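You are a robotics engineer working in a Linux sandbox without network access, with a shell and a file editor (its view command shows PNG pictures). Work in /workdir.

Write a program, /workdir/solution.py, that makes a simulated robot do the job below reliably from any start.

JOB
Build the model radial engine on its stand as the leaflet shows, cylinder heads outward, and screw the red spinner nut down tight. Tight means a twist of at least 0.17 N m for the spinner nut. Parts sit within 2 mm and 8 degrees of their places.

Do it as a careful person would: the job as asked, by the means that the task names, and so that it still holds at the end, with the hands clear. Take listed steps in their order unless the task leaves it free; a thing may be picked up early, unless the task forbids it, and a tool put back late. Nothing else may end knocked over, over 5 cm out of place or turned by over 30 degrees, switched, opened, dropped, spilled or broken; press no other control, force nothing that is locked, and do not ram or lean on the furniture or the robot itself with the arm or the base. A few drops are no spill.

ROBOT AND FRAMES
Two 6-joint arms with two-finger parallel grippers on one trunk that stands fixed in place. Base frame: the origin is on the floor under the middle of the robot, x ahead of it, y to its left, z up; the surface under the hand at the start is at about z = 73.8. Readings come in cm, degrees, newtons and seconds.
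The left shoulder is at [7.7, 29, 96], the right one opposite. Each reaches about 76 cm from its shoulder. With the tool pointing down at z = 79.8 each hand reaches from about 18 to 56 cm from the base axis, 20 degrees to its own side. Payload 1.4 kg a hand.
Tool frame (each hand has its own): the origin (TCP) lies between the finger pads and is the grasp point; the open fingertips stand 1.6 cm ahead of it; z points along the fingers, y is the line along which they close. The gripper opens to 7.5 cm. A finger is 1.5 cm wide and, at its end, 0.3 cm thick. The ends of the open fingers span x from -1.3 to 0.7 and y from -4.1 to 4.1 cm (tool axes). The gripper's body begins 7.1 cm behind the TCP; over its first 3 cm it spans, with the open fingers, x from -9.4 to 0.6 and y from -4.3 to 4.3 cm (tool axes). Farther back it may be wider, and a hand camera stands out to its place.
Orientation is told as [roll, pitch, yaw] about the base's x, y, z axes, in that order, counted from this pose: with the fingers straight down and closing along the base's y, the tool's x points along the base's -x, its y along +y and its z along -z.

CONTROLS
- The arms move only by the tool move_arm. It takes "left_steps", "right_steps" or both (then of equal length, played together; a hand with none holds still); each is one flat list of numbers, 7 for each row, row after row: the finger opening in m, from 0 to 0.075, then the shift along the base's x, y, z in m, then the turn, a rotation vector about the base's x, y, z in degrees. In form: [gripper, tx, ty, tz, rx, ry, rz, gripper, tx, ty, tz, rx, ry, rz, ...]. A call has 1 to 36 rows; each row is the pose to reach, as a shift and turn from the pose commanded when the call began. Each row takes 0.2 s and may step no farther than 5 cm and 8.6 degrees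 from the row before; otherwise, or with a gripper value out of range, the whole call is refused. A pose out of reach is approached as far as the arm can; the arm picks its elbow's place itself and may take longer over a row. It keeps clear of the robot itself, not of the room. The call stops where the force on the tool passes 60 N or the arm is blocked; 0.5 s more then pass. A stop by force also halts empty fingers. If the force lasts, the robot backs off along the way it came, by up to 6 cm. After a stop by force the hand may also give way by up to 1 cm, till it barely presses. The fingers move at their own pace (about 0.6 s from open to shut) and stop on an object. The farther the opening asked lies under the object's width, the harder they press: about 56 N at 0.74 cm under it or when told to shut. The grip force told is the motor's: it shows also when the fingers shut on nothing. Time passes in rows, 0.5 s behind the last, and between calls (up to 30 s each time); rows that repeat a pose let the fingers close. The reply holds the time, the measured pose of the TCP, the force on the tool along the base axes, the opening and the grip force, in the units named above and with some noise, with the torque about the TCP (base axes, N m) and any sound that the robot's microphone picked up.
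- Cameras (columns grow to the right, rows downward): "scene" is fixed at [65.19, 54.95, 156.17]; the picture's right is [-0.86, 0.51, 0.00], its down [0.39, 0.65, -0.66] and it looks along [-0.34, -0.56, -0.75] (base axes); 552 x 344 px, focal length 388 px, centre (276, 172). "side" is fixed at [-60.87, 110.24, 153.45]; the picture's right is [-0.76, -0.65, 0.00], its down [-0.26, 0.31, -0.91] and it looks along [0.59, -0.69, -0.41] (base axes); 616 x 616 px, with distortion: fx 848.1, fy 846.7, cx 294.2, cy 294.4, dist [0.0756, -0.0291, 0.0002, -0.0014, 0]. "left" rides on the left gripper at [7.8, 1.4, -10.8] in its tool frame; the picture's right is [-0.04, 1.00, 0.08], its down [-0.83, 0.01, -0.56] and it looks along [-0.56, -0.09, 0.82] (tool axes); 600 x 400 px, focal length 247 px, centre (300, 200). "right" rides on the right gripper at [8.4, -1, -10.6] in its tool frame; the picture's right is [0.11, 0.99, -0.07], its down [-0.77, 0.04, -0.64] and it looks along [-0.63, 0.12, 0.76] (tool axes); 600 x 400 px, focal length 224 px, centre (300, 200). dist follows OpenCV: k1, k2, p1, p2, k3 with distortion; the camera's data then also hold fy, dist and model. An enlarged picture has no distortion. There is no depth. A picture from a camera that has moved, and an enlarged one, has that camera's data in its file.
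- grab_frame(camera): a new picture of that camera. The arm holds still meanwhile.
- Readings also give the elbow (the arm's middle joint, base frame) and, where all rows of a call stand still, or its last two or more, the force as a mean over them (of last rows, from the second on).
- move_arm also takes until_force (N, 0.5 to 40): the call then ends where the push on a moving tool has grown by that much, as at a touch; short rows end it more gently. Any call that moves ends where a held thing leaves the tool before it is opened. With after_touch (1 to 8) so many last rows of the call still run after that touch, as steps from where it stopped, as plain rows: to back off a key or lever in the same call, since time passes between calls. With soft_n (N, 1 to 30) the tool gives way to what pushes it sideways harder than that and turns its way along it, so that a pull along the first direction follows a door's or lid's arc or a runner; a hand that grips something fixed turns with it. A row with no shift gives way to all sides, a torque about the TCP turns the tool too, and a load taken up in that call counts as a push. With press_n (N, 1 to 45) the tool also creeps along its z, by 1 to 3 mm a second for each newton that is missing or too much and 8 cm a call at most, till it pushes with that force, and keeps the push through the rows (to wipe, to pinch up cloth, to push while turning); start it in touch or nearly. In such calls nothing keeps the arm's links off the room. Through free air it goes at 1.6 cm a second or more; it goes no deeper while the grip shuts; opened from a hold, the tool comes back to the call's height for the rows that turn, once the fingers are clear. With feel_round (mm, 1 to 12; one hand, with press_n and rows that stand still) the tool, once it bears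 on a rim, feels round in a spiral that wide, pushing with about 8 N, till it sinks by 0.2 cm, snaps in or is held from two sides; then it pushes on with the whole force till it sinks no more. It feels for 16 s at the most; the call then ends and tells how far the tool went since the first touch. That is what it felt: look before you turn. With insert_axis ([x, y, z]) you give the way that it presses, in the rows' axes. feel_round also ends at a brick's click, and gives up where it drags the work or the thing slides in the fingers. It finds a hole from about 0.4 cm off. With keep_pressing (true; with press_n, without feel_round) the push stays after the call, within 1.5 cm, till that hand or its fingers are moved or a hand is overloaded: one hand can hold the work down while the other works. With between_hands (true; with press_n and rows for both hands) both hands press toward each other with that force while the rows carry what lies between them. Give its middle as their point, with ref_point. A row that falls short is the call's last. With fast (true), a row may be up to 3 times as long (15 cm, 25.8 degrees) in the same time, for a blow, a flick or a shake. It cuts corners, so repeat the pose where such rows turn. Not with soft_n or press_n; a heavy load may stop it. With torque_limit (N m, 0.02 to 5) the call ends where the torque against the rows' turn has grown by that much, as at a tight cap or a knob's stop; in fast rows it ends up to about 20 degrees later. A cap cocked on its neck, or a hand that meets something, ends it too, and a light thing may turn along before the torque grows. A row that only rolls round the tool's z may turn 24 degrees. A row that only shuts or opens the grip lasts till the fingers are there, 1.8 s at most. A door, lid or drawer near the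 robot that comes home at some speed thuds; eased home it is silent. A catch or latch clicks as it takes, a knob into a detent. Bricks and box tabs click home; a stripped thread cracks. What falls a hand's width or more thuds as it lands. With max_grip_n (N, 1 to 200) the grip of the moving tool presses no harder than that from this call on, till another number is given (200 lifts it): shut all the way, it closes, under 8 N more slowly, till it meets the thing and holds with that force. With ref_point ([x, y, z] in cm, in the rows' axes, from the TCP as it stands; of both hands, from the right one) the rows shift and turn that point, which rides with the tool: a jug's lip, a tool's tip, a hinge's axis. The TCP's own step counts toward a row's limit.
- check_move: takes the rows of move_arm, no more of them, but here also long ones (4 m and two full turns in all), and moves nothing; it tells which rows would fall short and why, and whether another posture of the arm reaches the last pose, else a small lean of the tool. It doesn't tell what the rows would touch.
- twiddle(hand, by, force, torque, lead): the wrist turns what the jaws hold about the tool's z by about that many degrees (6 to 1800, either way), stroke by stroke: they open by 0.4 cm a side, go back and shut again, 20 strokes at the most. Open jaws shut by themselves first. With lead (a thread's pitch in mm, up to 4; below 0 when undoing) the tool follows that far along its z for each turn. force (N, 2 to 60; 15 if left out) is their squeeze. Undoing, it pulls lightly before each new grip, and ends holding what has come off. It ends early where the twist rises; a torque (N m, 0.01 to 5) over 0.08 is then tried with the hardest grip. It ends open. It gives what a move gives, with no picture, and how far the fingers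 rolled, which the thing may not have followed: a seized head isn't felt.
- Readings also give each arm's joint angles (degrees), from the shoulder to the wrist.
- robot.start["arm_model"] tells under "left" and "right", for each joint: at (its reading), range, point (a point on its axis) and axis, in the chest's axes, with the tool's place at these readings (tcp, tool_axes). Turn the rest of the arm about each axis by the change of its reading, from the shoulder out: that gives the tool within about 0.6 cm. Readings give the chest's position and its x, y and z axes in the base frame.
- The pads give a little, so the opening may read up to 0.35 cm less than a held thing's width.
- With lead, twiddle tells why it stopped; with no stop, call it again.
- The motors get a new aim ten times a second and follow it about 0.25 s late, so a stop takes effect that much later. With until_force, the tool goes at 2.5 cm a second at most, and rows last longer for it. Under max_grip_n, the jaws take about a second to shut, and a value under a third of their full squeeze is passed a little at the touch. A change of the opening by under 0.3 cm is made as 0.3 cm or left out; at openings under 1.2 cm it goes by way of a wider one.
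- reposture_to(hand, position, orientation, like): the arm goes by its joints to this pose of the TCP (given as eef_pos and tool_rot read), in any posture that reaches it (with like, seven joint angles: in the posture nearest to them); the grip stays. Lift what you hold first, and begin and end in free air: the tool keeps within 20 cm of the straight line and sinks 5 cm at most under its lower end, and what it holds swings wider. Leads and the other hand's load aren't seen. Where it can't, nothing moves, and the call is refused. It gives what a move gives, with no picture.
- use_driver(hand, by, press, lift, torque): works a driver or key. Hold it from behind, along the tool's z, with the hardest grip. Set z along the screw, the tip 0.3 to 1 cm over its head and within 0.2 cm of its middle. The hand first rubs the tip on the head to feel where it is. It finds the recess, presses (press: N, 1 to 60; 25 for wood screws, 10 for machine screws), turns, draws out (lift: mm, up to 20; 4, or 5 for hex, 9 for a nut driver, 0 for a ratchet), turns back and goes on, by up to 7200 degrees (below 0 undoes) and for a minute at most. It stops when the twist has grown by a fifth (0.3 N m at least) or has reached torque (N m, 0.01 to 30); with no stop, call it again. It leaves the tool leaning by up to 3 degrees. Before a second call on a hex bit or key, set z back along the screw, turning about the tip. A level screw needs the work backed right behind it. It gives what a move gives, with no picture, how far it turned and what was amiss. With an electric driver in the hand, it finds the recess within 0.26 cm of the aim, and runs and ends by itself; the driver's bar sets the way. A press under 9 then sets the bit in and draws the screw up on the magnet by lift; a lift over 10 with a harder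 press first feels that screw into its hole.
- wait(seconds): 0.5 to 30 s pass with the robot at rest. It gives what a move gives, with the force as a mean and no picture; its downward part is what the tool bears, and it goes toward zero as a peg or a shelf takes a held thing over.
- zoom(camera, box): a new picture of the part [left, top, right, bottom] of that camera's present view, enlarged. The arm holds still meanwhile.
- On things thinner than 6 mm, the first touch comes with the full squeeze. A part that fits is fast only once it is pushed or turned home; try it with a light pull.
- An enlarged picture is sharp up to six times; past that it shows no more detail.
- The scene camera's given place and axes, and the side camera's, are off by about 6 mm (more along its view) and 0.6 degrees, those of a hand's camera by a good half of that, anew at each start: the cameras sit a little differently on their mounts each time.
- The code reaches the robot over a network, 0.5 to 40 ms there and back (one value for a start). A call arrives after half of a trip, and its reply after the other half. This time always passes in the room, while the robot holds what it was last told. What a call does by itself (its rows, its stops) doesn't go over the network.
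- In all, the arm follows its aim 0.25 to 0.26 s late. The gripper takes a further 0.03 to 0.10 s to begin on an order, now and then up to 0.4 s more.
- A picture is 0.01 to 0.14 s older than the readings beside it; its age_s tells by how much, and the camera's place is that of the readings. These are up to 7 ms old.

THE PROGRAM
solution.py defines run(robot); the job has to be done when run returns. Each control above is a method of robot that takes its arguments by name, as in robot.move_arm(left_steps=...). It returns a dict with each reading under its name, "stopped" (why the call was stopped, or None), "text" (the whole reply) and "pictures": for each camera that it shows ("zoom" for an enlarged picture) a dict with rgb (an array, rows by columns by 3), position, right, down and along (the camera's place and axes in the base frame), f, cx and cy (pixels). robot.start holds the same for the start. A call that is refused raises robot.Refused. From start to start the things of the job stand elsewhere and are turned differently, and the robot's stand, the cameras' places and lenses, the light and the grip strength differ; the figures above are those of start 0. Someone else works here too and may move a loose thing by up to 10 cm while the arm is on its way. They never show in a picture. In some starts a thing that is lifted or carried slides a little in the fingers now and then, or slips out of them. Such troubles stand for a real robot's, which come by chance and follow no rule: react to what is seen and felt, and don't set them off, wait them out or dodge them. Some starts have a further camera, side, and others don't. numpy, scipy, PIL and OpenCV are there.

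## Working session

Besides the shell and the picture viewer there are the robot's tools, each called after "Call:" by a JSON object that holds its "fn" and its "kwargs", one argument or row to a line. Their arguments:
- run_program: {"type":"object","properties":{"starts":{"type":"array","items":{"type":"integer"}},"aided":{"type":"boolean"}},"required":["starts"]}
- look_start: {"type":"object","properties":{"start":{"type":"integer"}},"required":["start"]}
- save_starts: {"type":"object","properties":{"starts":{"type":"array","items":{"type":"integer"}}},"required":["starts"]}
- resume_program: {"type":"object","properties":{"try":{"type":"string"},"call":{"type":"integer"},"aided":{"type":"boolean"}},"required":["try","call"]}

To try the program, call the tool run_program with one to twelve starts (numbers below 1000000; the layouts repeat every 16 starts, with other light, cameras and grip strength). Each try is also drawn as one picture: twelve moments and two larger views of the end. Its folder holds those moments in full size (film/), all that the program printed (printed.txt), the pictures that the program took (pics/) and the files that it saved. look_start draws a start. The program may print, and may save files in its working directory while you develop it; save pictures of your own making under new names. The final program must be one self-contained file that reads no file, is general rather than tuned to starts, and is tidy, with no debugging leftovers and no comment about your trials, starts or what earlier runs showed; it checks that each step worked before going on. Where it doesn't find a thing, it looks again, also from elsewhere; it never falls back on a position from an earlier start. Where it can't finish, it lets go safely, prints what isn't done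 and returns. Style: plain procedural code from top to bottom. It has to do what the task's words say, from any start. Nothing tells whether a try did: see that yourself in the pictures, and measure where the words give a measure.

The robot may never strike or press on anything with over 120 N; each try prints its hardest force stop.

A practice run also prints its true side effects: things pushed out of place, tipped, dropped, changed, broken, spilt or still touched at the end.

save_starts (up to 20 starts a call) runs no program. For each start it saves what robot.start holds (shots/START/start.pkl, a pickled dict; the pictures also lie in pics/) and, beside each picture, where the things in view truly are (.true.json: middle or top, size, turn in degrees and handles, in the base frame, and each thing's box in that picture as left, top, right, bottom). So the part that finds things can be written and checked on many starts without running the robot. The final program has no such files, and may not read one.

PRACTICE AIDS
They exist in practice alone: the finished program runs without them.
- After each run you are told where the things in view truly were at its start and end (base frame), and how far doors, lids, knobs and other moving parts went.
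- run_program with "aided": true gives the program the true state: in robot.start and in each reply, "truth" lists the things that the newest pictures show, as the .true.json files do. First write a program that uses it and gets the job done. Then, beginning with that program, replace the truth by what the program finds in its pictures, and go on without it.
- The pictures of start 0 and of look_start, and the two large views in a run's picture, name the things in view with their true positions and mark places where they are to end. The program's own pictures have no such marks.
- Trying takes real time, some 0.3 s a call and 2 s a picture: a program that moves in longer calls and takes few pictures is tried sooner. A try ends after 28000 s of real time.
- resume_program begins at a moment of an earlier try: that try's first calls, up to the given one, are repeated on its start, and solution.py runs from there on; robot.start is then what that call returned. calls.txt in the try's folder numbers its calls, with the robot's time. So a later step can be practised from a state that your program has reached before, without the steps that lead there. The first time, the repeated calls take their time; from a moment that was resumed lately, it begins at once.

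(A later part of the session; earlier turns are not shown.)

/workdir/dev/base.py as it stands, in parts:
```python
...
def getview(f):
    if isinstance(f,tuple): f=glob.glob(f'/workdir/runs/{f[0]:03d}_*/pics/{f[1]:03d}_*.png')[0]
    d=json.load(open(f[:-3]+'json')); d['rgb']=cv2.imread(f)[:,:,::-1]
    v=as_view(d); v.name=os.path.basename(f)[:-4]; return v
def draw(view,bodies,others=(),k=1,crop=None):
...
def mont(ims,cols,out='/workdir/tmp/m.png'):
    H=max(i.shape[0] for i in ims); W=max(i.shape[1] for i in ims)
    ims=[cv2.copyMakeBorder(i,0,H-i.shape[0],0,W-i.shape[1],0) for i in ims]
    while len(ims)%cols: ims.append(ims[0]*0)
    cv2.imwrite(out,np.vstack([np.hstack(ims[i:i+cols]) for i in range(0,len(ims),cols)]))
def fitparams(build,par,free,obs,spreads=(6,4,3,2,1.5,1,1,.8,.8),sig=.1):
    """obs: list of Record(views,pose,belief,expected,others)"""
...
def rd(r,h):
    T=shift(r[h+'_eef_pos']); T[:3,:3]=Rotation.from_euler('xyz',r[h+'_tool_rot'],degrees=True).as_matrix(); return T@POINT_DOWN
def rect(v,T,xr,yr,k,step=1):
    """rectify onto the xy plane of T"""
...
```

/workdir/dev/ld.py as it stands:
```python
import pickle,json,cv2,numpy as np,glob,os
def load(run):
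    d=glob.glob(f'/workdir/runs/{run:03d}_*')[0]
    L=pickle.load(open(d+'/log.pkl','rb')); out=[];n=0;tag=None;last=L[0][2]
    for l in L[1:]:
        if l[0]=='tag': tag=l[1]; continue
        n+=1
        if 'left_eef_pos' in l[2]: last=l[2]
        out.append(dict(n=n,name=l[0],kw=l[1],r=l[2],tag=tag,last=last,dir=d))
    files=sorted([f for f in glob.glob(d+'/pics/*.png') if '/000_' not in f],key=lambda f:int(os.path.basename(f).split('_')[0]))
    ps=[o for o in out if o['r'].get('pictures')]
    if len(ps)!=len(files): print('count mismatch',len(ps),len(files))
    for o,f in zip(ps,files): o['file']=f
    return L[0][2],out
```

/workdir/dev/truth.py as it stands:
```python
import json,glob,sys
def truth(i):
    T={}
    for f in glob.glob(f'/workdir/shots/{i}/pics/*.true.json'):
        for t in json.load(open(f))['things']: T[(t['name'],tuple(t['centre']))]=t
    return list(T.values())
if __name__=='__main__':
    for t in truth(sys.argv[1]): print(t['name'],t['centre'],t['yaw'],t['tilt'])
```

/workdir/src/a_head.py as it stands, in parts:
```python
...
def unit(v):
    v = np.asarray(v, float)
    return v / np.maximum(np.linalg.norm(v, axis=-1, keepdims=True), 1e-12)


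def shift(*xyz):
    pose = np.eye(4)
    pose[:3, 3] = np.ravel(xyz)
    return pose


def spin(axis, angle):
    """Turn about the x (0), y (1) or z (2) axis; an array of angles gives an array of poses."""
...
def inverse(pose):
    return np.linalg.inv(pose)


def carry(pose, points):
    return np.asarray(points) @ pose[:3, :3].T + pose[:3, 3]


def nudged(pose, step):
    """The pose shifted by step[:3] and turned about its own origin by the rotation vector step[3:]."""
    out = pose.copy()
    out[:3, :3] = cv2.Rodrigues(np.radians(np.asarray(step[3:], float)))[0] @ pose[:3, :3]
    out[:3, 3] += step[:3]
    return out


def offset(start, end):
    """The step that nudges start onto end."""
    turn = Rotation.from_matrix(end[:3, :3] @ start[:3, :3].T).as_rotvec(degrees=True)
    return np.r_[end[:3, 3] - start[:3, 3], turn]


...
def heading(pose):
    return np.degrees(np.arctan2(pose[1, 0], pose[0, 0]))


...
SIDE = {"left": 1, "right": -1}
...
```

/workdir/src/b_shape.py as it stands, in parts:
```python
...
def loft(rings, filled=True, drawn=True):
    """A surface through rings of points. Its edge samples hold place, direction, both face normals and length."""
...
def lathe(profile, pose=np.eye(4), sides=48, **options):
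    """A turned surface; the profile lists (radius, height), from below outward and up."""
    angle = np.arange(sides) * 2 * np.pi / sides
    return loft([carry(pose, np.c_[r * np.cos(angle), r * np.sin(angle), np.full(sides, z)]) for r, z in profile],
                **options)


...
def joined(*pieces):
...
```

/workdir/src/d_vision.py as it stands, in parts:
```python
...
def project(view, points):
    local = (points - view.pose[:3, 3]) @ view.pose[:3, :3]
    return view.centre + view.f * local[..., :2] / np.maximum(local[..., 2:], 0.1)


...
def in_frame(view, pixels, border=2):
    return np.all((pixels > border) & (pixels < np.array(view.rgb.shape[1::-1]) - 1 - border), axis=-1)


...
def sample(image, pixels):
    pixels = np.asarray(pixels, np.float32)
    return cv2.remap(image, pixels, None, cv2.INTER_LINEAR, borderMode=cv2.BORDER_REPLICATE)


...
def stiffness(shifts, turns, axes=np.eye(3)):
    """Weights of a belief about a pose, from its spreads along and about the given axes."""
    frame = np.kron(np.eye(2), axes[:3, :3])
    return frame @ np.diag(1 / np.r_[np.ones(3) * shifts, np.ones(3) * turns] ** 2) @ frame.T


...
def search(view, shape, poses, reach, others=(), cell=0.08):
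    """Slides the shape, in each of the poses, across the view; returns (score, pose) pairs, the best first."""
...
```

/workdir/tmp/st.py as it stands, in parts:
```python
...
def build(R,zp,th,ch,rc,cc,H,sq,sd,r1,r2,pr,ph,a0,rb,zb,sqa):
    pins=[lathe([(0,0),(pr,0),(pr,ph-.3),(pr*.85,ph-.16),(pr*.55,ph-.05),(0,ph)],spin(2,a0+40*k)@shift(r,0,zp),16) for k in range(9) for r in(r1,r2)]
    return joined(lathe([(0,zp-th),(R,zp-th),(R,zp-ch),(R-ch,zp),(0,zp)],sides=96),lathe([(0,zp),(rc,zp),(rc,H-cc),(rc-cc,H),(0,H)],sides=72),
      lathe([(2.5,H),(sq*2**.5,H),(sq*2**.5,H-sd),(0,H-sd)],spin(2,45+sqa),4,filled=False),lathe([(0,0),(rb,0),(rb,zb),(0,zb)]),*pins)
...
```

View /workdir/tmp/m.png

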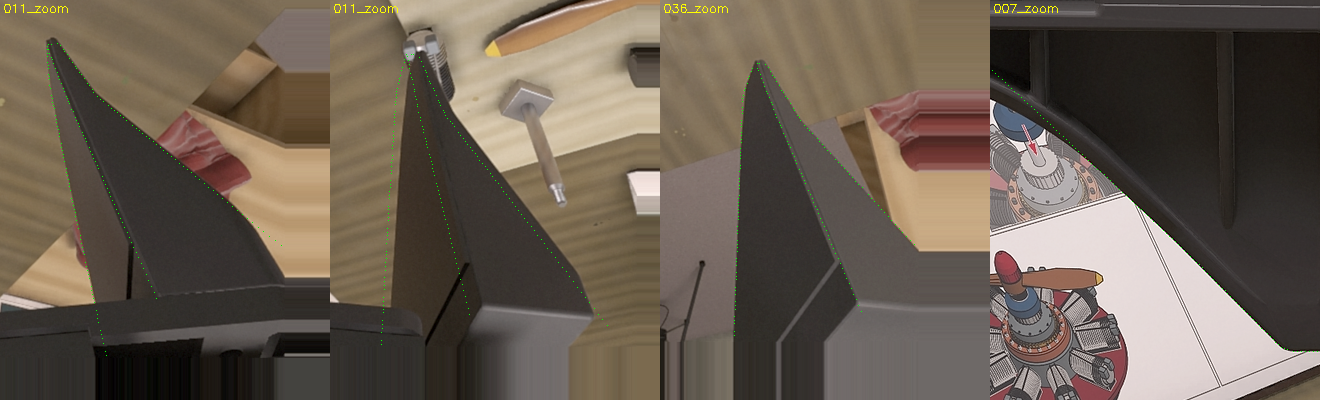

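```bash
cd /workdir; rm tmp/m.png; cat > tmp/fi.py <<'E'
exec(open('/workdir/dev/base.py').read())
def finger(xf,xt,b0,b1,b2,t0,t1,t2,zk,i1,i2,i0,z2,gap):
    r=np.array([[(x0, y0, z), (x1, y0, z), (x1, y1, z), (x0, y1 if z>z2 else t1+.3, z)] for x0, x1, y0, y1, z in [(b2,xt,i2,t2,z2),(b1,(xf*2+xt)/3,i1,t1,zk),(b0,xf,i0,t0,1.45),(b0+.25,xf-.15,i0+.02,t0-.08,1.6),(0,0,.1,.1,1.6)]])+(0,gap/2,0)
    return joined(loft(r),loft(r[:,::-1]*(1,-1,1)))
par=dict(xf=0.450,xt=0.467,b0=-0.823,b1=-2.784,b2=-6.5,t0=0.294,t1=0.662,t2=2.25,zk=-0.805,i1=0.076,i2=0.33,i0=0.000,z2=-4.7,gap=7.5)
s0,L=load(8); Z={int(os.path.basename(o['file'])[:3]):o for o in L if 'file' in o}
def loc(v,G): v.pose=inverse(G)@v.pose; return v
V=lambda n:loc(getview((8,n)),rd(Z[n]['last'],'left'))
s4,L4=load(4)
groups=[[V(36),loc(getview((4,2)),rd(s4,'left'))],[loc(getview((4,4)),rd(s4,'right'))]]
s3,L3=load(3); groups.append([loc(getview((3,n)),rd(L3[3]['last'],'right')) for n in(3,7,8)])
for i in range(16):
    d=pickle.load(open(f'shots/{i}/start.pkl','rb'))
    for h in SIDE: groups.append([loc(getview(f'shots/{i}/pics/000_{h}.png'),rd(d,h))])
sh=finger(**par); obs=[]; B=stiffness(.3,.35)
for vs in groups:
    r=max([fit(vs,sh,T,B,slack=.15,expected=np.eye(4)) for _,T in search(vs[0],sh,[shift(unit(vs[0].pose[:3,3])*d) for d in np.arange(-1.2,1.3,.2)],1.)[:2]],key=lambda r:r.support)
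    obs.append(Record(views=vs,pose=r.pose,belief=B,expected=np.eye(4),others=()))
par=fitparams(finger,par,[k for k in par if k not in('xf','i0','z2','gap')],obs,spreads=(3,2,1.5,1,1,.8))
E=np.array([offset(np.eye(4),o.pose) for o in obs]); print(E[:3],E[[7,8,4]],np.mean(E[3:],0),E[3:].std(0),sep='\n'); sh=finger(**par)
print(np.round([fit(o.views,sh,o.pose,o.belief,slack=.02).support for o in obs],2))
for n in (11,28,53):
    r=fit([V(n)],finger(**{**par,'gap':Z[n]['last']['left_finger_gap']}),obs[0].pose,B,slack=.1,expected=np.eye(4)); print(Z[n]['last']['left_finger_gap'],offset(np.eye(4),r.pose),r.support)
E
python3 tmp/fi.py
cat > tmp/pa.py <<'E'
exec(open('/workdir/dev/base.py').read())
s0,L=load(6)
def views(name): return [(getview(o['file']),o) for o in L if o['name']=='zoom' and o['tag']['name']==name]
def go(name,build,par,fixed,yaws=(0,),reach=2.5,show=None,extra=(),minsup=.45,slack=.15,reps=2,spreads=(4,3,2,1.5,1,1,.8,.8)):
  for rep in range(reps):
    sh=build(**par); obs=[]
    for v,o in list(extra)+views(name):
        t=o['tag']; T=shift(*t['centre'][:2],74.6)@spin(2,t.get('yaw',0)); fixedcam=o['kw']['camera'][0]=='s'
        if not in_frame(v,project(v,T[:3,3]),20): continue
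        B=stiffness(1,.7 if fixedcam else 3)
        r=max([fit([v],sh,P,B,slack=slack) for _,P in search(v,sh,[T@spin(2,a) for a in yaws],reach)[:2]],key=lambda r:r.support)
        if r.support>minsup*(.6 if rep==0 else 1): obs.append(Record(views=[v],pose=r.pose,belief=B,expected=shift(T[:3,3])@spin(2,heading(r.pose)),others=()))
    if rep==reps-1: print(name,len(obs))
    import io,contextlib
    with contextlib.redirect_stdout(io.StringIO() if rep<reps-1 else sys.stdout): par=fitparams(build,par,[k for k in par if k not in fixed],obs,spreads=spreads)
  sh=build(**par)
  print(np.round([fit(o.views,sh,o.pose,o.belief,slack=.02).support for o in obs],2))
  return [draw(o.views[0],[(sh,o.pose)],crop=(300,330)) for o in obs if int(o.views[0].name[:3]) in show],obs
if __name__=='__main__':
  ims=[]
  disc=lambda R,h,r:joined(lathe([(r,0),(R,0),(R,h),(r,h),(r,0)]))
  dome=lambda R,h,r,h1,R1:joined(lathe([(r,0),(R,0),(R,h1),(R1,h),(r,h),(r,0)]))
  ims+=go('large brass gear',disc,dict(R=2.8,h=1.3,r=.51),['R'],show=[374])[0]
  ims+=go('small steel gear',disc,dict(R=1.6,h=1.1,r=.51),['R'],show=[501])[0]
  ims+=go('spacer',disc,dict(R=1.,h=1.,r=.51),['r'],show=[386])[0]
  ims+=go('gear cover',dome,dict(R=2.7,h=1.4,r=.51,h1=.8,R1=1.5),['R'],show=[58,489])[0]
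  ims+=go('nose case',dome,dict(R=2,h=1.4,r=.51,h1=.8,R1=1.1),['R'],show=[64])[0]
  def ring(R,r,h,c,rs,s,hs):
    return joined(lathe([(R-.1,0),(R,0),(R,h-c),(R-c,h),(r+c,h),(r,h-c),(r,0),(r+.1,0)],filled=False,sides=72),*[box(r+.02,R-.06,-.62,.62,0,h,spin(2,20*k),drawn=False) for k in range(18)],
       *[lathe([(0,h),(s,h),(s,hs),(0,hs)],spin(2,20*k)@shift(rs,0,0),12) for k in range(18)])
  ims+=go('ignition ring',ring,dict(R=4,r=3.05,h=.8,c=.12,rs=3.5,s=.2,hs=1.04),['R'],yaws=range(0,20,3),show=[48,476])[0]
  crank=lambda a,h,r,z1,z2,rt,H:joined(box(-a,a,-a,a,0,h),lathe([(0,h),(r,h),(r,z1),(rt,z2)]),lathe([(rt,z2),(rt,H-.1),(rt-.08,H),(0,H)],sides=24))
  ims+=go('model crankshaft',crank,dict(a=1.4,h=1.2,r=.47,z1=8.5,z2=8.8,rt=.3,H=9.8),['H'],show=[8,10,326],extra=[(getview((6,n)),dict(tag=views('model crankshaft')[0][1]['tag'],kw=dict(camera=c))) for n,c in((76,'s'),(78,'s'),(399,'l'),(402,'l'),(406,'l'),(396,'l'))])[0]
  nut=lambda R,h,r1,r2,r3,H:joined(lathe([(0,0),(R,0),(R,h),(r1,1.65),(r2,2.3),(r3,H),(0,H)]))
  ims+=go('nut_',nut,dict(R=1.33,h=.95,r1=1.12,r2=.72,r3=.15,H=2.8),[],show=[68,83,71],extra=[(getview(n),dict(tag=dict(centre=[23.6,-31.9]),kw=dict(camera=c))) for n,c in(((6,68),'s'),((8,83),'s'),((8,71),'r'),((8,75),'r'),((8,78),'r'),((8,81),'r'))])[0]
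  mont(ims,5)
E
python3 tmp/pa.py
python3 - <<'E'
exec(open('/workdir/dev/base.py').read())
from scipy.optimize import linprog
T=[{t['name']:t['size'] for t in truth(i)} for i in range(16)]
s=np.array([t['engine stand'][0]/19.4 for t in T])
for n in T[0]:
    a=np.array([t[n] for t in T])/s[:,None]; print(n,a.mean(0))
E
```

```text
xf=0.450,xt=0.433,b0=-0.786,b1=-3.063,b2=-6.407,t0=0.296,t1=0.741,t2=2.277,zk=-1.045,i1=0.095,i2=0.340,i0=0.000,z2=-4.700,gap=7.500
sd xt:0.030 b0:0.018 b1:0.031 b2:0.073 t2:0.033 zk:0.027 i2:0.017
[[ 0.341 -0.221 -0.142  0.208  0.55  -0.286]
 [ 0.284 -0.157 -0.033  0.031 -0.05  -0.08 ]
 [-0.448  0.139  0.122  0.023  0.111 -0.095]]
[[ 0.334 -0.227 -0.266  0.311  0.143 -0.094]
 [ 0.295 -0.144 -0.189  0.054 -0.171 -0.084]
 [-0.437  0.126  0.06   0.021 -0.086 -0.091]]
[ 0.175  0.018 -0.03  -0.002 -0.016  0.025]
[0.299 0.209 0.341 0.129 0.097 0.098]
[0.88 0.9  0.86 0.84 0.86 0.81 0.85 0.88 0.87 0.82 0.84 0.85 0.84 0.83 0.86 0.89 0.89 0.84 0.87 0.87 0.82 0.89 0.86 0.88 0.89 0.85 0.82 0.93 0.89 0.84 0.86 0.9  0.78
 0.89 0.87]
4.0 [ 0.319 -0.204 -0.101  0.154  0.598 -0.254] 0.8264485654283037
4.0 [ 0.282 -0.203 -0.11   0.076  0.646 -0.208] 0.8432455341896349
4.0 [ 0.288 -0.238 -0.147  0.156  0.493 -0.293] 0.8036474877067252
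large brass gear 6
R=2.800,h=1.271,r=0.510
sd 
[0.78 0.89 0.63 0.62 0.66 0.57]
small steel gear 6
R=1.600,h=1.227,r=0.528
sd 
[0.75 0.83 0.56 0.57 0.58 0.58]
spacer 6
R=1.061,h=1.068,r=0.510
sd 
[0.93 0.96 0.87 0.84 0.88 0.87]
gear cover 6
R=2.700,h=1.401,r=0.523,h1=0.889,R1=1.904
sd R1:0.030
[0.95 0.95 0.86 0.87 0.89 0.8 ]
nose case 6
R=2.000,h=1.401,r=0.526,h1=0.887,R1=1.197
sd R1:0.026
[0.96 0.69 0.89 0.88 0.91 0.91]
ignition ring 6
R=4.000,r=3.248,h=1.365,c=0.001,rs=3.629,s=0.196,hs=1.604
sd 
[0.76 0.76 0.82 0.82 0.77 0.86]
model crankshaft 6
a=1.382,h=1.158,r=0.497,z1=8.605,z2=8.822,rt=0.283,H=9.800
sd h:0.014 z2:0.027
[0.77 0.75 0.8  0.85 0.86 0.73]
nut_ 6
R=1.306,h=0.971,r1=1.171,r2=0.824,r3=0.061,H=2.951
sd h:0.033 r1:0.010 r2:0.014 H:0.025
[0.92 0.7  0.73 0.73 0.83 0.86]
engine stand [19.4   19.4    6.007]
model crankshaft [2.794 2.794 9.787]
finned cylinder [5.4   2.794 3.   ]
ignition ring [8.   8.   1.05]
large brass gear [5.631 5.631 1.3  ]
gear cover [5.4   5.4   1.387]
small steel gear [3.212 3.212 1.106]
nose case [3.987 3.987 1.387]
```

View /workdir/tmp/m.png

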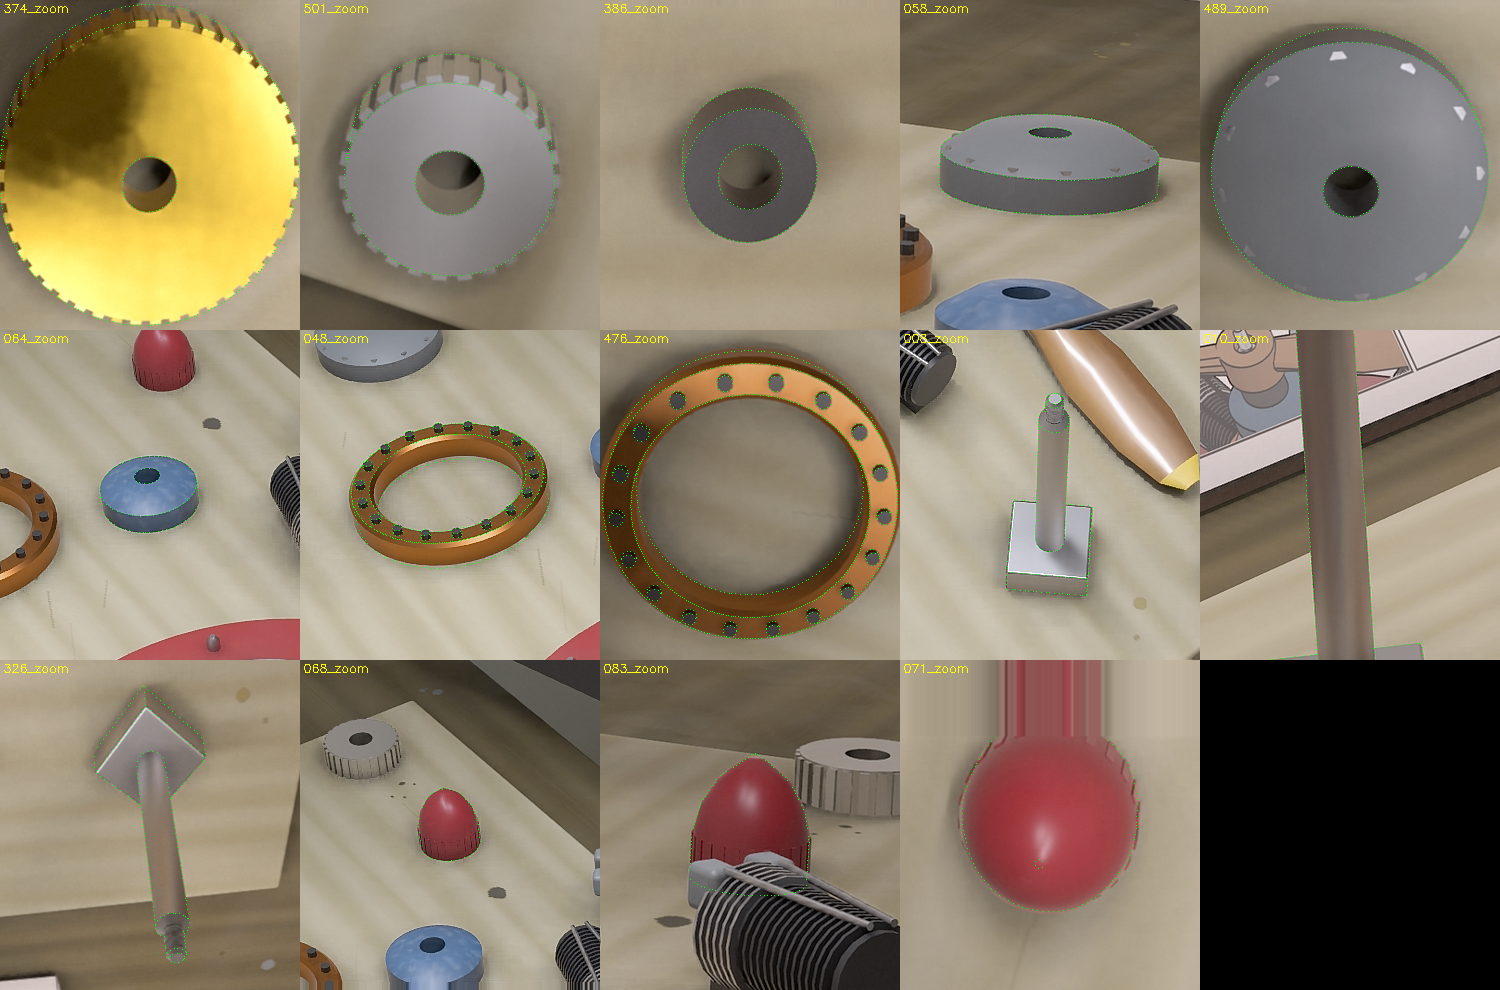

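```bash
cd /workdir; rm tmp/m.png; python3 - <<'E'
exec(open('/workdir/dev/base.py').read())
def side(n,dx=(0,0,0)):
    v=getview((6,n)); v.pose=shift(dx)@v.pose; return v
C=lambda x,y,a:shift(x,y,74.6)@spin(2,a)
ims=[rect(side(46,(0.1,0,.5)),C(26,-8.3,10)@spin(0,-90),(-3.3,3.3),(-3.8,.7),80,.5),rect(side(18,(.1,0,.5)),C(28,-18.7,63)@shift(2.5,0,0)@spin(2,90)@spin(0,-90),(-3.3,3.3),(-3.8,.7),80,.5),
rect(side(351),C(40.2,19.5,158)@shift(0,0,2.8),(-3.3,3.3),(-2.25,2.25),80,.5)]
a=np.hstack(ims)
b=rect(side(402),shift(48,14.3,75.3)@spin(2,82),(-13,13),(-3,3),60,1); c=rect(side(78),shift(48,14.3,74.2)@spin(2,82)@spin(0,-90),(-13,13),(-3,1.5),60,1)
mont([a,b,c],1)
E
```

```text
(no output)
```

View /workdir/tmp/m.png

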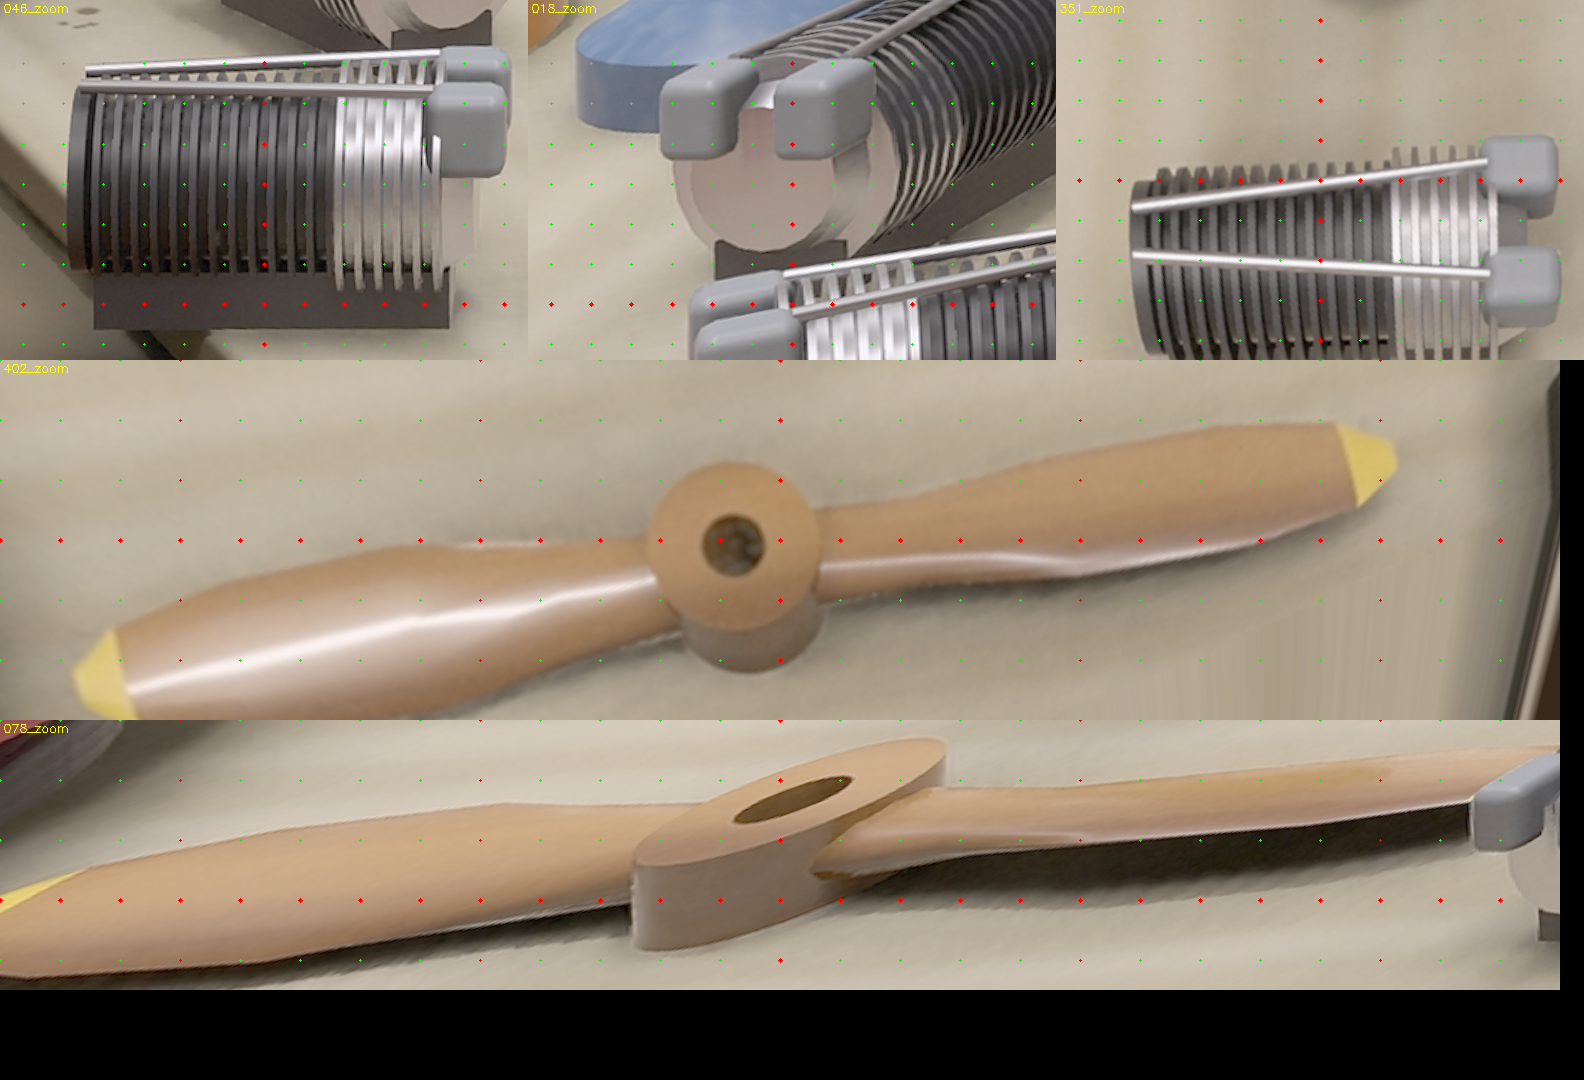

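```bash
cd /workdir; rm tmp/m.png; cat > tmp/pb.py <<'E'
import sys; sys.path.insert(0,'/workdir/tmp')
from pa import *
def pebble(x0,x1,y0,y1,z0,z1,r):
    ang=np.radians(np.add.outer([0,90,180,270],[0,30,60,90]).ravel()); 
    c=np.repeat([(x1-r,y1-r),(x0+r,y1-r),(x0+r,y0+r),(x1-r,y0+r)],4,0); d=np.c_[np.cos(ang),np.sin(ang)]
    rings=[np.c_[c+d*r*max(np.cos(a),.01),np.full(16,z+r*np.sin(a))] for z,A in((z0+r,(-90,-60,-30,0)),(z1-r,(0,30,60,90))) for a in np.radians(A)]
    return loft([rings[0]*0+rings[0].mean(0)]+rings+[rings[-1]*0+rings[-1].mean(0)])
def cyl(x0,x1,rf,za,r1,r2,xa,xb,pa,pb,ta,tb,c1,c2,xh,rh,rg,f0,f1,fw,fh,k0,k1,ky0,ky1,kz0,kz1,kr,px,py0,pz0,py1,pz1,pr,fine=1,N=48,ph=0):
    A=shift(0,0,za)@spin(1,90)@spin(2,ph); xe=xb+5*pb+tb
    P=[lathe([(0,x0),(rf,x0),(rf,x1),(0,x1)],A),lathe([(0,xe),(rg,xe),(rh,xh),(0,xh)],A),box(f0,f1,-fw,fw,0,fh)]
    if fine:
        P+=[lathe([(0,x),(r,x),(r,x+t),(0,x+t)],A,N) for x,r,t in [(xa+pa*k,r1,ta) for k in range(13)]+[(xb+pb*k,r2,tb) for k in range(6)]]
        P+=[lathe([(c1,x1),(c1,xb)],A),lathe([(c2,xb),(c2,xe)],A)]
    else: P+=[lathe([(r1,xa),(r1,xb)],A),lathe([(0,xb),(r2,xb),(r2,xe),(0,xe)],A)]
    for s in(1,-1): P+=[pebble(k0,k1,*sorted((s*ky0,s*ky1)),kz0,kz1,kr),rod((px,s*py0,pz0),(1.9,s*py1,pz1),pr)]
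    return joined(*P)
cp=dict(x0=-2.7,x1=-2.5,rf=1.15,za=1.45,r1=1.25,r2=1.4,xa=-2.37,xb=.57,pa=.23,pb=.24,ta=.09,tb=.09,c1=1.,c2=1.15,xh=2.35,rh=.9,rg=1.,f0=-2.4,f1=2.05,fw=.8,fh=.75,k0=1.8,k1=2.7,ky0=.33,ky1=1.1,kz0=2.1,kz1=3.,kr=.2,px=-2.6,py0=.3,pz0=2.75,py1=.7,pz1=2.9,pr=.07)
if __name__=='__main__':
  s4,L4=load(4); ex=[(getview((4,n)),dict(tag=dict(centre=[40.2,19.5],yaw=158),kw=dict(camera='l'))) for n in(7,10)]
  ims,obs=go('finned cylinder',lambda **k:cyl(fine=0,**k),cp,['x0','k1','pa','pb','ta','tb','c1','c2','kz1'],show=[],extra=ex,yaws=(-4,0,4))
  print([o.views[0].name[:3] for o in obs]); pickle.dump(obs,open('tmp/cobs.pkl','wb'))
  def prop(R,h,r,x1,x2,x3,x4,x5,w0,w1,w2,w3,w4,w5,a0,a1,a2,a3,a4,t0,t1,t2,t3):
    a=np.arange(24)*np.pi/12
    rings=[carry(shift(x,0,h/2)@spin(0,tw*50),np.c_[0*a,w*np.cos(a),t*np.sin(a)]) for x,w,t,tw in((1.1,w0,t0,a0),(x1,w1,t1,a1),(x2,w2,t2,a2),(x3,w3,t3,a3),(x4,w4,.1,a4),(x5,w5,.05,a4),(x5,0,0,0))]
    return joined(lathe([(r,0),(R,0),(R,h),(r,h),(r,0)]),loft(rings),loft(carry(spin(2,180),rings)))
  pp=dict(R=1.4,h=1.3,r=.53,x1=3,x2=5.5,x3=8.3,x4=10.3,x5=11.1,w0=.65,w1=.8,w2=1.3,w3=1.15,w4=.72,w5=.2,a0=.5,a1=.5,a2=.4,a3=.3,a4=.2,t0=.45,t1=.35,t2=.22,t3=.15)
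  for sg in(1,-1): ims+=go('prop',prop,{k:v*sg if k[0]=='a' else v for k,v in pp.items()},['R'],show=[76,402],yaws=range(70,82,2),reps=3)[0]
  mont(ims,4)
E
python3 tmp/pb.py
cat > tmp/pc.py <<'E'
exec(open('/workdir/dev/base.py').read())
for n,R,h,c in((501,1.57,1.1,(21.3,-39.8)),(374,2.77,1.3,(29.5,1.8))):
    v=getview((6,n)); sh=joined(lathe([(.53,0),(R,0),(R,h),(.53,h),(.53,0)]))
    T=fit([v],sh,search(v,sh,[shift(*c,74.6)],2)[0][1],stiffness(1,3)).pose
    a=np.arange(1024)*np.pi/512
    for r in R+np.array([-.08,-.04,0,.04]):
        g=sample(v.rgb.astype('f'),project(v,carry(T,np.c_[r*np.cos(a),r*np.sin(a),a*0+h]))[None])[0]; F=np.abs(np.fft.rfft(g,axis=0)).sum(1); F[:12]=0; print(n,round(r,2),F.argmax(),F.max().round())
E
python3 tmp/pc.py
```

```text
finned cylinder 53
x0=-2.700,x1=-2.490,rf=1.094,za=1.617,r1=1.230,r2=1.395,xa=-2.370,xb=0.611,pa=0.230,pb=0.240,ta=0.090,tb=0.090,c1=1.000,c2=1.150,xh=2.307,rh=0.903,rg=1.078,f0=-2.394,f1=1.993,fw=0.797,fh=0.746,k0=1.703,k1=2.700,ky0=0.306,ky1=1.095,kz0=1.914,kz1=3.000,kr=0.223,px=-2.602,py0=0.298,pz0=2.894,py1=0.708,pz1=2.965,pr=-0.000
sd xa:0.100 px:0.100
[0.74 0.75 0.88 0.79 0.84 0.81 0.88 0.69 0.88 0.83 0.87 0.84 0.86 0.83 0.88 0.81 0.84 0.72 0.85 0.84 0.79 0.8  0.71 0.77 0.81 0.81 0.81 0.81 0.82 0.86 0.78 0.83 0.81
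 0.79 0.67 0.72 0.68 0.81 0.76 0.8  0.82 0.83 0.75 0.77 0.82 0.83 0.76 0.78 0.78 0.82 0.83 0.83 0.75]
['007', '010', '012', '014', '016', '018', '020', '022', '024', '026', '028', '030', '032', '034', '036', '038', '040', '042', '044', '046', '329', '332', '335', '339', '342', '345', '348', '351', '355', '358', '361', '364', '367', '410', '413', '416', '419', '423', '426', '429', '432', '435', '438', '441', '445', '448', '451', '454', '457', '460', '464', '467', '470']
prop 6
R=1.400,h=1.395,r=0.511,x1=2.986,x2=5.443,x3=8.472,x4=10.420,x5=11.231,w0=0.748,w1=0.852,w2=1.292,w3=1.237,w4=0.863,w5=0.307,a0=0.479,a1=0.439,a2=0.285,a3=0.220,a4=0.186,t0=0.450,t1=0.349,t2=0.112,t3=0.046
sd h:0.015 x1:0.100 x2:0.066 x3:0.070 x4:0.057 x5:0.040 w0:0.052 w1:0.085 w3:0.011 w4:0.021 w5:0.028 a0:0.093 a1:0.096 a4:0.015 t0:0.093 t1:0.100 t2:0.059 t3:0.053
[0.94 0.88 0.88 0.87 0.88 0.86]
prop 6
R=1.400,h=1.394,r=0.510,x1=2.968,x2=5.480,x3=8.224,x4=10.406,x5=11.217,w0=0.729,w1=0.761,w2=0.925,w3=0.985,w4=0.707,w5=0.378,a0=-0.420,a1=-0.341,a2=-0.277,a3=-0.406,a4=-0.367,t0=0.503,t1=0.366,t2=0.128,t3=0.077
sd h:0.016 x1:0.100 x2:0.094 x3:0.073 x4:0.079 x5:0.046 w0:0.029 w1:0.067 w2:0.011 w3:0.010 w4:0.021 w5:0.033 a0:0.082 a1:0.090 a2:0.019 a3:0.017 a4:0.031 t0:0.060 t1:0.095 t2:0.054 t3:0.039
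[0.81 0.68 0.72 0.75 0.8  0.72]
501 1.49 14 424.0
501 1.53 26 2541.0
501 1.57 26 16882.0
501 1.61 26 30388.0
374 2.69 44 52579.0
374 2.73 44 70826.0
374 2.77 44 35274.0
374 2.81 46 5335.0
```

View /workdir/tmp/m.png

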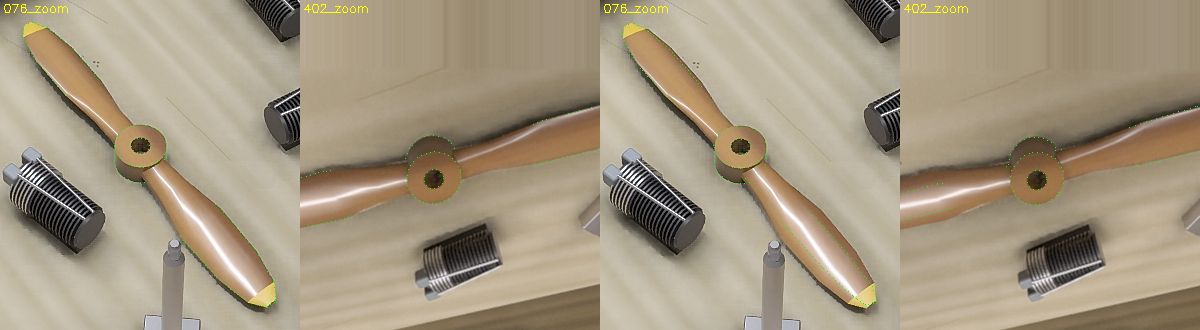

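```bash
cd /workdir; rm tmp/m.png; cat > tmp/pd.py <<'E'
import sys; sys.path.insert(0,'/workdir/tmp')
from pb import *
obs=pickle.load(open('tmp/cobs.pkl','rb'))
cp.update(x1=-2.490,rf=1.094,za=1.617,r1=1.230,r2=1.395,xa=-2.37,xb=0.611,pa=0.230,pb=0.240,xh=2.307,rh=0.903,rg=1.078,f0=-2.394,f1=1.993,fw=0.797,fh=0.746,k0=1.703,ky0=0.306,ky1=1.095,kz0=1.914,kr=0.223,py0=0.298,pz0=2.894,py1=0.708,pz1=2.965)
# fin phase from the brightness along the barrel's top
for o in obs:
    v=o.views[0]
    if v.name[:3] in('351','342','046'):
        x=np.arange(-2.8,2.2,.01); d=carry(inverse(o.pose),v.pose[:3,3])-[0,0,1.6]; d=unit(d*[0,1,1]+[0,8*np.sign(d[1]),0]*(v.name[:3]!='046')if v.name[:3]!='046' else d*[0,1,1])
        g=sample(v.rgb.astype('f'),project(v,carry(o.pose,np.c_[x,0*x,0*x+1.6]+np.where(x>.55,1.4,1.23)[:,None]*d))[None])[0].mean(1)
        from scipy.signal import find_peaks
        dg=np.gradient(ndimage.gaussian_filter1d(g,1.5)); print(v.name,x[find_peaks(dg,height=.7,distance=12)[0]].round(2),x[find_peaks(-dg,height=.7,distance=12)[0]].round(2))
gear=lambda N,H:(lambda R,Rr,w,r,h=H:joined(loft([carry(shift(0,0,z),np.c_[rad*np.cos(a),rad*np.sin(a),0*a]) for a in [np.add.outer(np.arange(N),[-w,-w+.01,w-.01,w]).ravel()*2*np.pi/N] for rad,z in((r,0),(np.tile([Rr,R,R,Rr],N),0),(np.tile([Rr,R,R,Rr],N),h),(r,h),(r,0))],filled=False),lathe([(Rr,0),(Rr,h)],drawn=False)))
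ims=go('large brass gear',gear(44,1.3),dict(R=2.815,Rr=2.73,w=.27,r=.52,h=1.3),['R'],show=[374],yaws=range(0,8),slack=.06,spreads=(2,1.5,1,1,.8))[0]
ims+=go('small steel gear',gear(26,1.1),dict(R=1.61,Rr=1.53,w=.27,r=.52,h=1.1),['R'],show=[501],yaws=range(0,14,1),slack=.06,spreads=(2,1.5,1,1,.8))[0]
def ring(R,r,h,c,rs,s,hs):
    return joined(lathe([(r,0),(R,0),(R,h-c),(R-c,h),(r+c,h),(r,h-c),(r,0),(R,0)],filled=False,sides=72),*[box(r+.03,R-.09,-.62,.62,0,h-.1,spin(2,20*k),drawn=False) for k in range(18)],
       *[lathe([(0,h),(s,h),(s,hs),(0,hs)],spin(2,20*k)@shift(rs,0,0),12) for k in range(18)])
ims+=go('ignition ring',ring,dict(R=4,r=3.0,h=.82,c=.14,rs=3.5,s=.19,hs=1.05),['R'],yaws=range(0,20,3),show=[476],slack=.08,spreads=(2,1.5,1,1,.8))[0]
mont(ims,3)
E
python3 tmp/pd.py
```

```text
046_zoom [-2.73 -2.38 -2.15 -1.9  -1.66 -1.42 -1.19 -0.94 -0.7  -0.47 -0.34 -0.22  0.01  0.14  0.26  0.49  0.61  0.74  0.98  1.22  1.45  1.57  1.69  1.81  2.01] [-2.68 -2.48 -2.29 -2.05 -1.81 -1.58 -1.34 -1.1  -0.86 -0.62 -0.38 -0.14  0.1   0.34  0.7   0.94  1.17  1.41  1.65  1.89]
342_zoom [-2.41 -2.17 -1.92 -1.69 -1.43 -1.21 -0.95 -0.72 -0.48 -0.23 -0.    0.25  0.38  0.6   0.85  1.1   1.22  1.34  1.58  1.72] [-2.68 -2.48 -2.31 -2.06 -1.83 -1.58 -1.35 -1.1  -0.87 -0.62 -0.38 -0.14  0.1   0.33  0.55  0.7   0.94  1.18  1.42  1.66]
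351_zoom [-2.4  -2.15 -1.91 -1.68 -1.43 -1.2  -0.95 -0.71 -0.47 -0.23  0.01  0.25  0.49  0.61  0.86  0.98  1.1   1.22  1.34  1.46  1.58  1.75] [-2.68 -2.47 -2.3  -2.06 -1.82 -1.58 -1.34 -1.1  -0.86 -0.62 -0.38 -0.14  0.1   0.34  0.55  0.7   0.94  1.18  1.42  1.66]
large brass gear 6
R=2.815,Rr=2.807,w=0.338,r=0.512,h=1.239
sd w:0.018
[0.76 0.72 0.64 0.57 0.65 0.57]
small steel gear 6
R=1.610,Rr=1.516,w=0.294,r=0.500,h=1.003
sd 
[0.68 0.69 0.65 0.66 0.67 0.67]
ignition ring 6
R=4.000,r=3.007,h=1.045,c=0.141,rs=3.508,s=0.188,hs=1.288
sd 
[0.87 0.86 0.86 0.84 0.82 0.88]
```

```bash
cd /workdir; rm -f tmp/m.png; cat > tmp/pe.py <<'E'
import sys; sys.path.insert(0,'/workdir/tmp')
from pb import *
obs=pickle.load(open('tmp/cobs.pkl','rb'))[:2]+pickle.load(open('tmp/cobs.pkl','rb'))[3::2]
cp.update(x1=-2.490,rf=1.094,za=1.617,r1=1.230,r2=1.395,xa=-2.395,xb=0.611,pa=0.240,pb=0.240,xh=2.307,rh=0.903,rg=1.078,f0=-2.394,f1=1.993,fw=0.797,fh=0.746,k0=1.703,ky0=0.306,ky1=1.095,kz0=1.914,kr=0.223,py0=0.298,pz0=2.894,py1=0.708,pz1=2.965)
for N,ph in((48,0),(20,0),(20,9),(16,0),(24,0),(18,0)):
    sh=cyl(N=N,ph=ph,**cp); print(N,ph,np.mean([fit(o.views,sh,o.pose,o.belief,slack=.03).support for o in obs]))
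cp=fitparams(cyl,cp,[k for k in cp if k not in('x0','pa','pb')],obs,spreads=(2,1.5,1,1,.8,.8))
sh=cyl(**cp); print(np.round([fit(o.views,sh,o.pose,o.belief,slack=.02).support for o in obs],2))
s4,L4=load(4); Z={int(os.path.basename(o['file'])[:3]):o for o in L4 if 'file' in o}
v=getview((4,15)); ro=cyl(fine=0,**cp); r=fit([v],ro,search(v,ro,[shift(40.2,19.5,74.6)@spin(2,158+a) for a in(-3,0,3)],2)[0][1],stiffness(1,4),slack=.1)
H=inverse(rd(Z[15]['last'],'left'))@r.pose; v=getview((4,23)); T=rd(Z[23]['last'],'left')@H
foot=lambda h1,h2,hr:joined(box(cp['f0'],cp['f1'],-cp['fw'],cp['fw'],0,cp['fh']),*[lathe([(hr,.3),(hr,0),(hr+.1,0)],shift(x,0,0),filled=False) for x in(h1,h2)])
hp=dict(h1=-1.75,h2=1.15,hr=.26); B=stiffness(1,5)
c=search(v,ro,[nudged(T,[0,0,0,a,b,c]) for a,b,c in product((-5,0,5),repeat=3)],2.5)
r=max((fit([v],ro,P,B,slack=.15) for _,P in c[:5]),key=lambda r:r.support)
o=Record(views=[v],pose=r.pose,belief=B,expected=r.pose,others=())
hp=fitparams(foot,hp,list(hp),[o],spreads=(8,5,3,2,1,1))
mont([draw(obs[0].views[0],[(sh,obs[0].pose)],k=1.5,crop=(400,560)),draw(v,[(foot(**hp),o.pose)],k=1.5,crop=(400,560))],2)
E
python3 tmp/pe.py
```

```text
48 0 0.7864889149173163
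20 0 0.7870968879307294
20 9 0.7687963702031324
16 0 0.7689882890547591
24 0 0.7819067783251604
18 0 0.7701176391031176
x0=-2.700,x1=-2.489,rf=1.086,za=1.598,r1=1.236,r2=1.388,xa=-2.390,xb=0.610,pa=0.240,pb=0.240,ta=0.101,tb=0.100,c1=0.971,c2=1.113,xh=2.304,rh=0.896,rg=1.080,f0=-2.397,f1=1.993,fw=0.795,fh=0.693,k0=1.708,k1=2.692,ky0=0.312,ky1=1.091,kz0=1.906,kz1=2.940,kr=0.190,px=-2.609,py0=0.298,pz0=2.860,py1=0.709,pz1=2.933,pr=0.033
sd 
[0.77 0.76 0.84 0.83 0.84 0.84 0.85 0.85 0.83 0.62 0.81 0.79 0.76 0.81 0.78 0.78 0.79 0.75 0.72 0.75 0.8  0.79 0.71 0.78 0.77 0.8  0.81]
h1=-1.654,h2=1.237,hr=0.263
sd h1:0.013 h2:0.012
```

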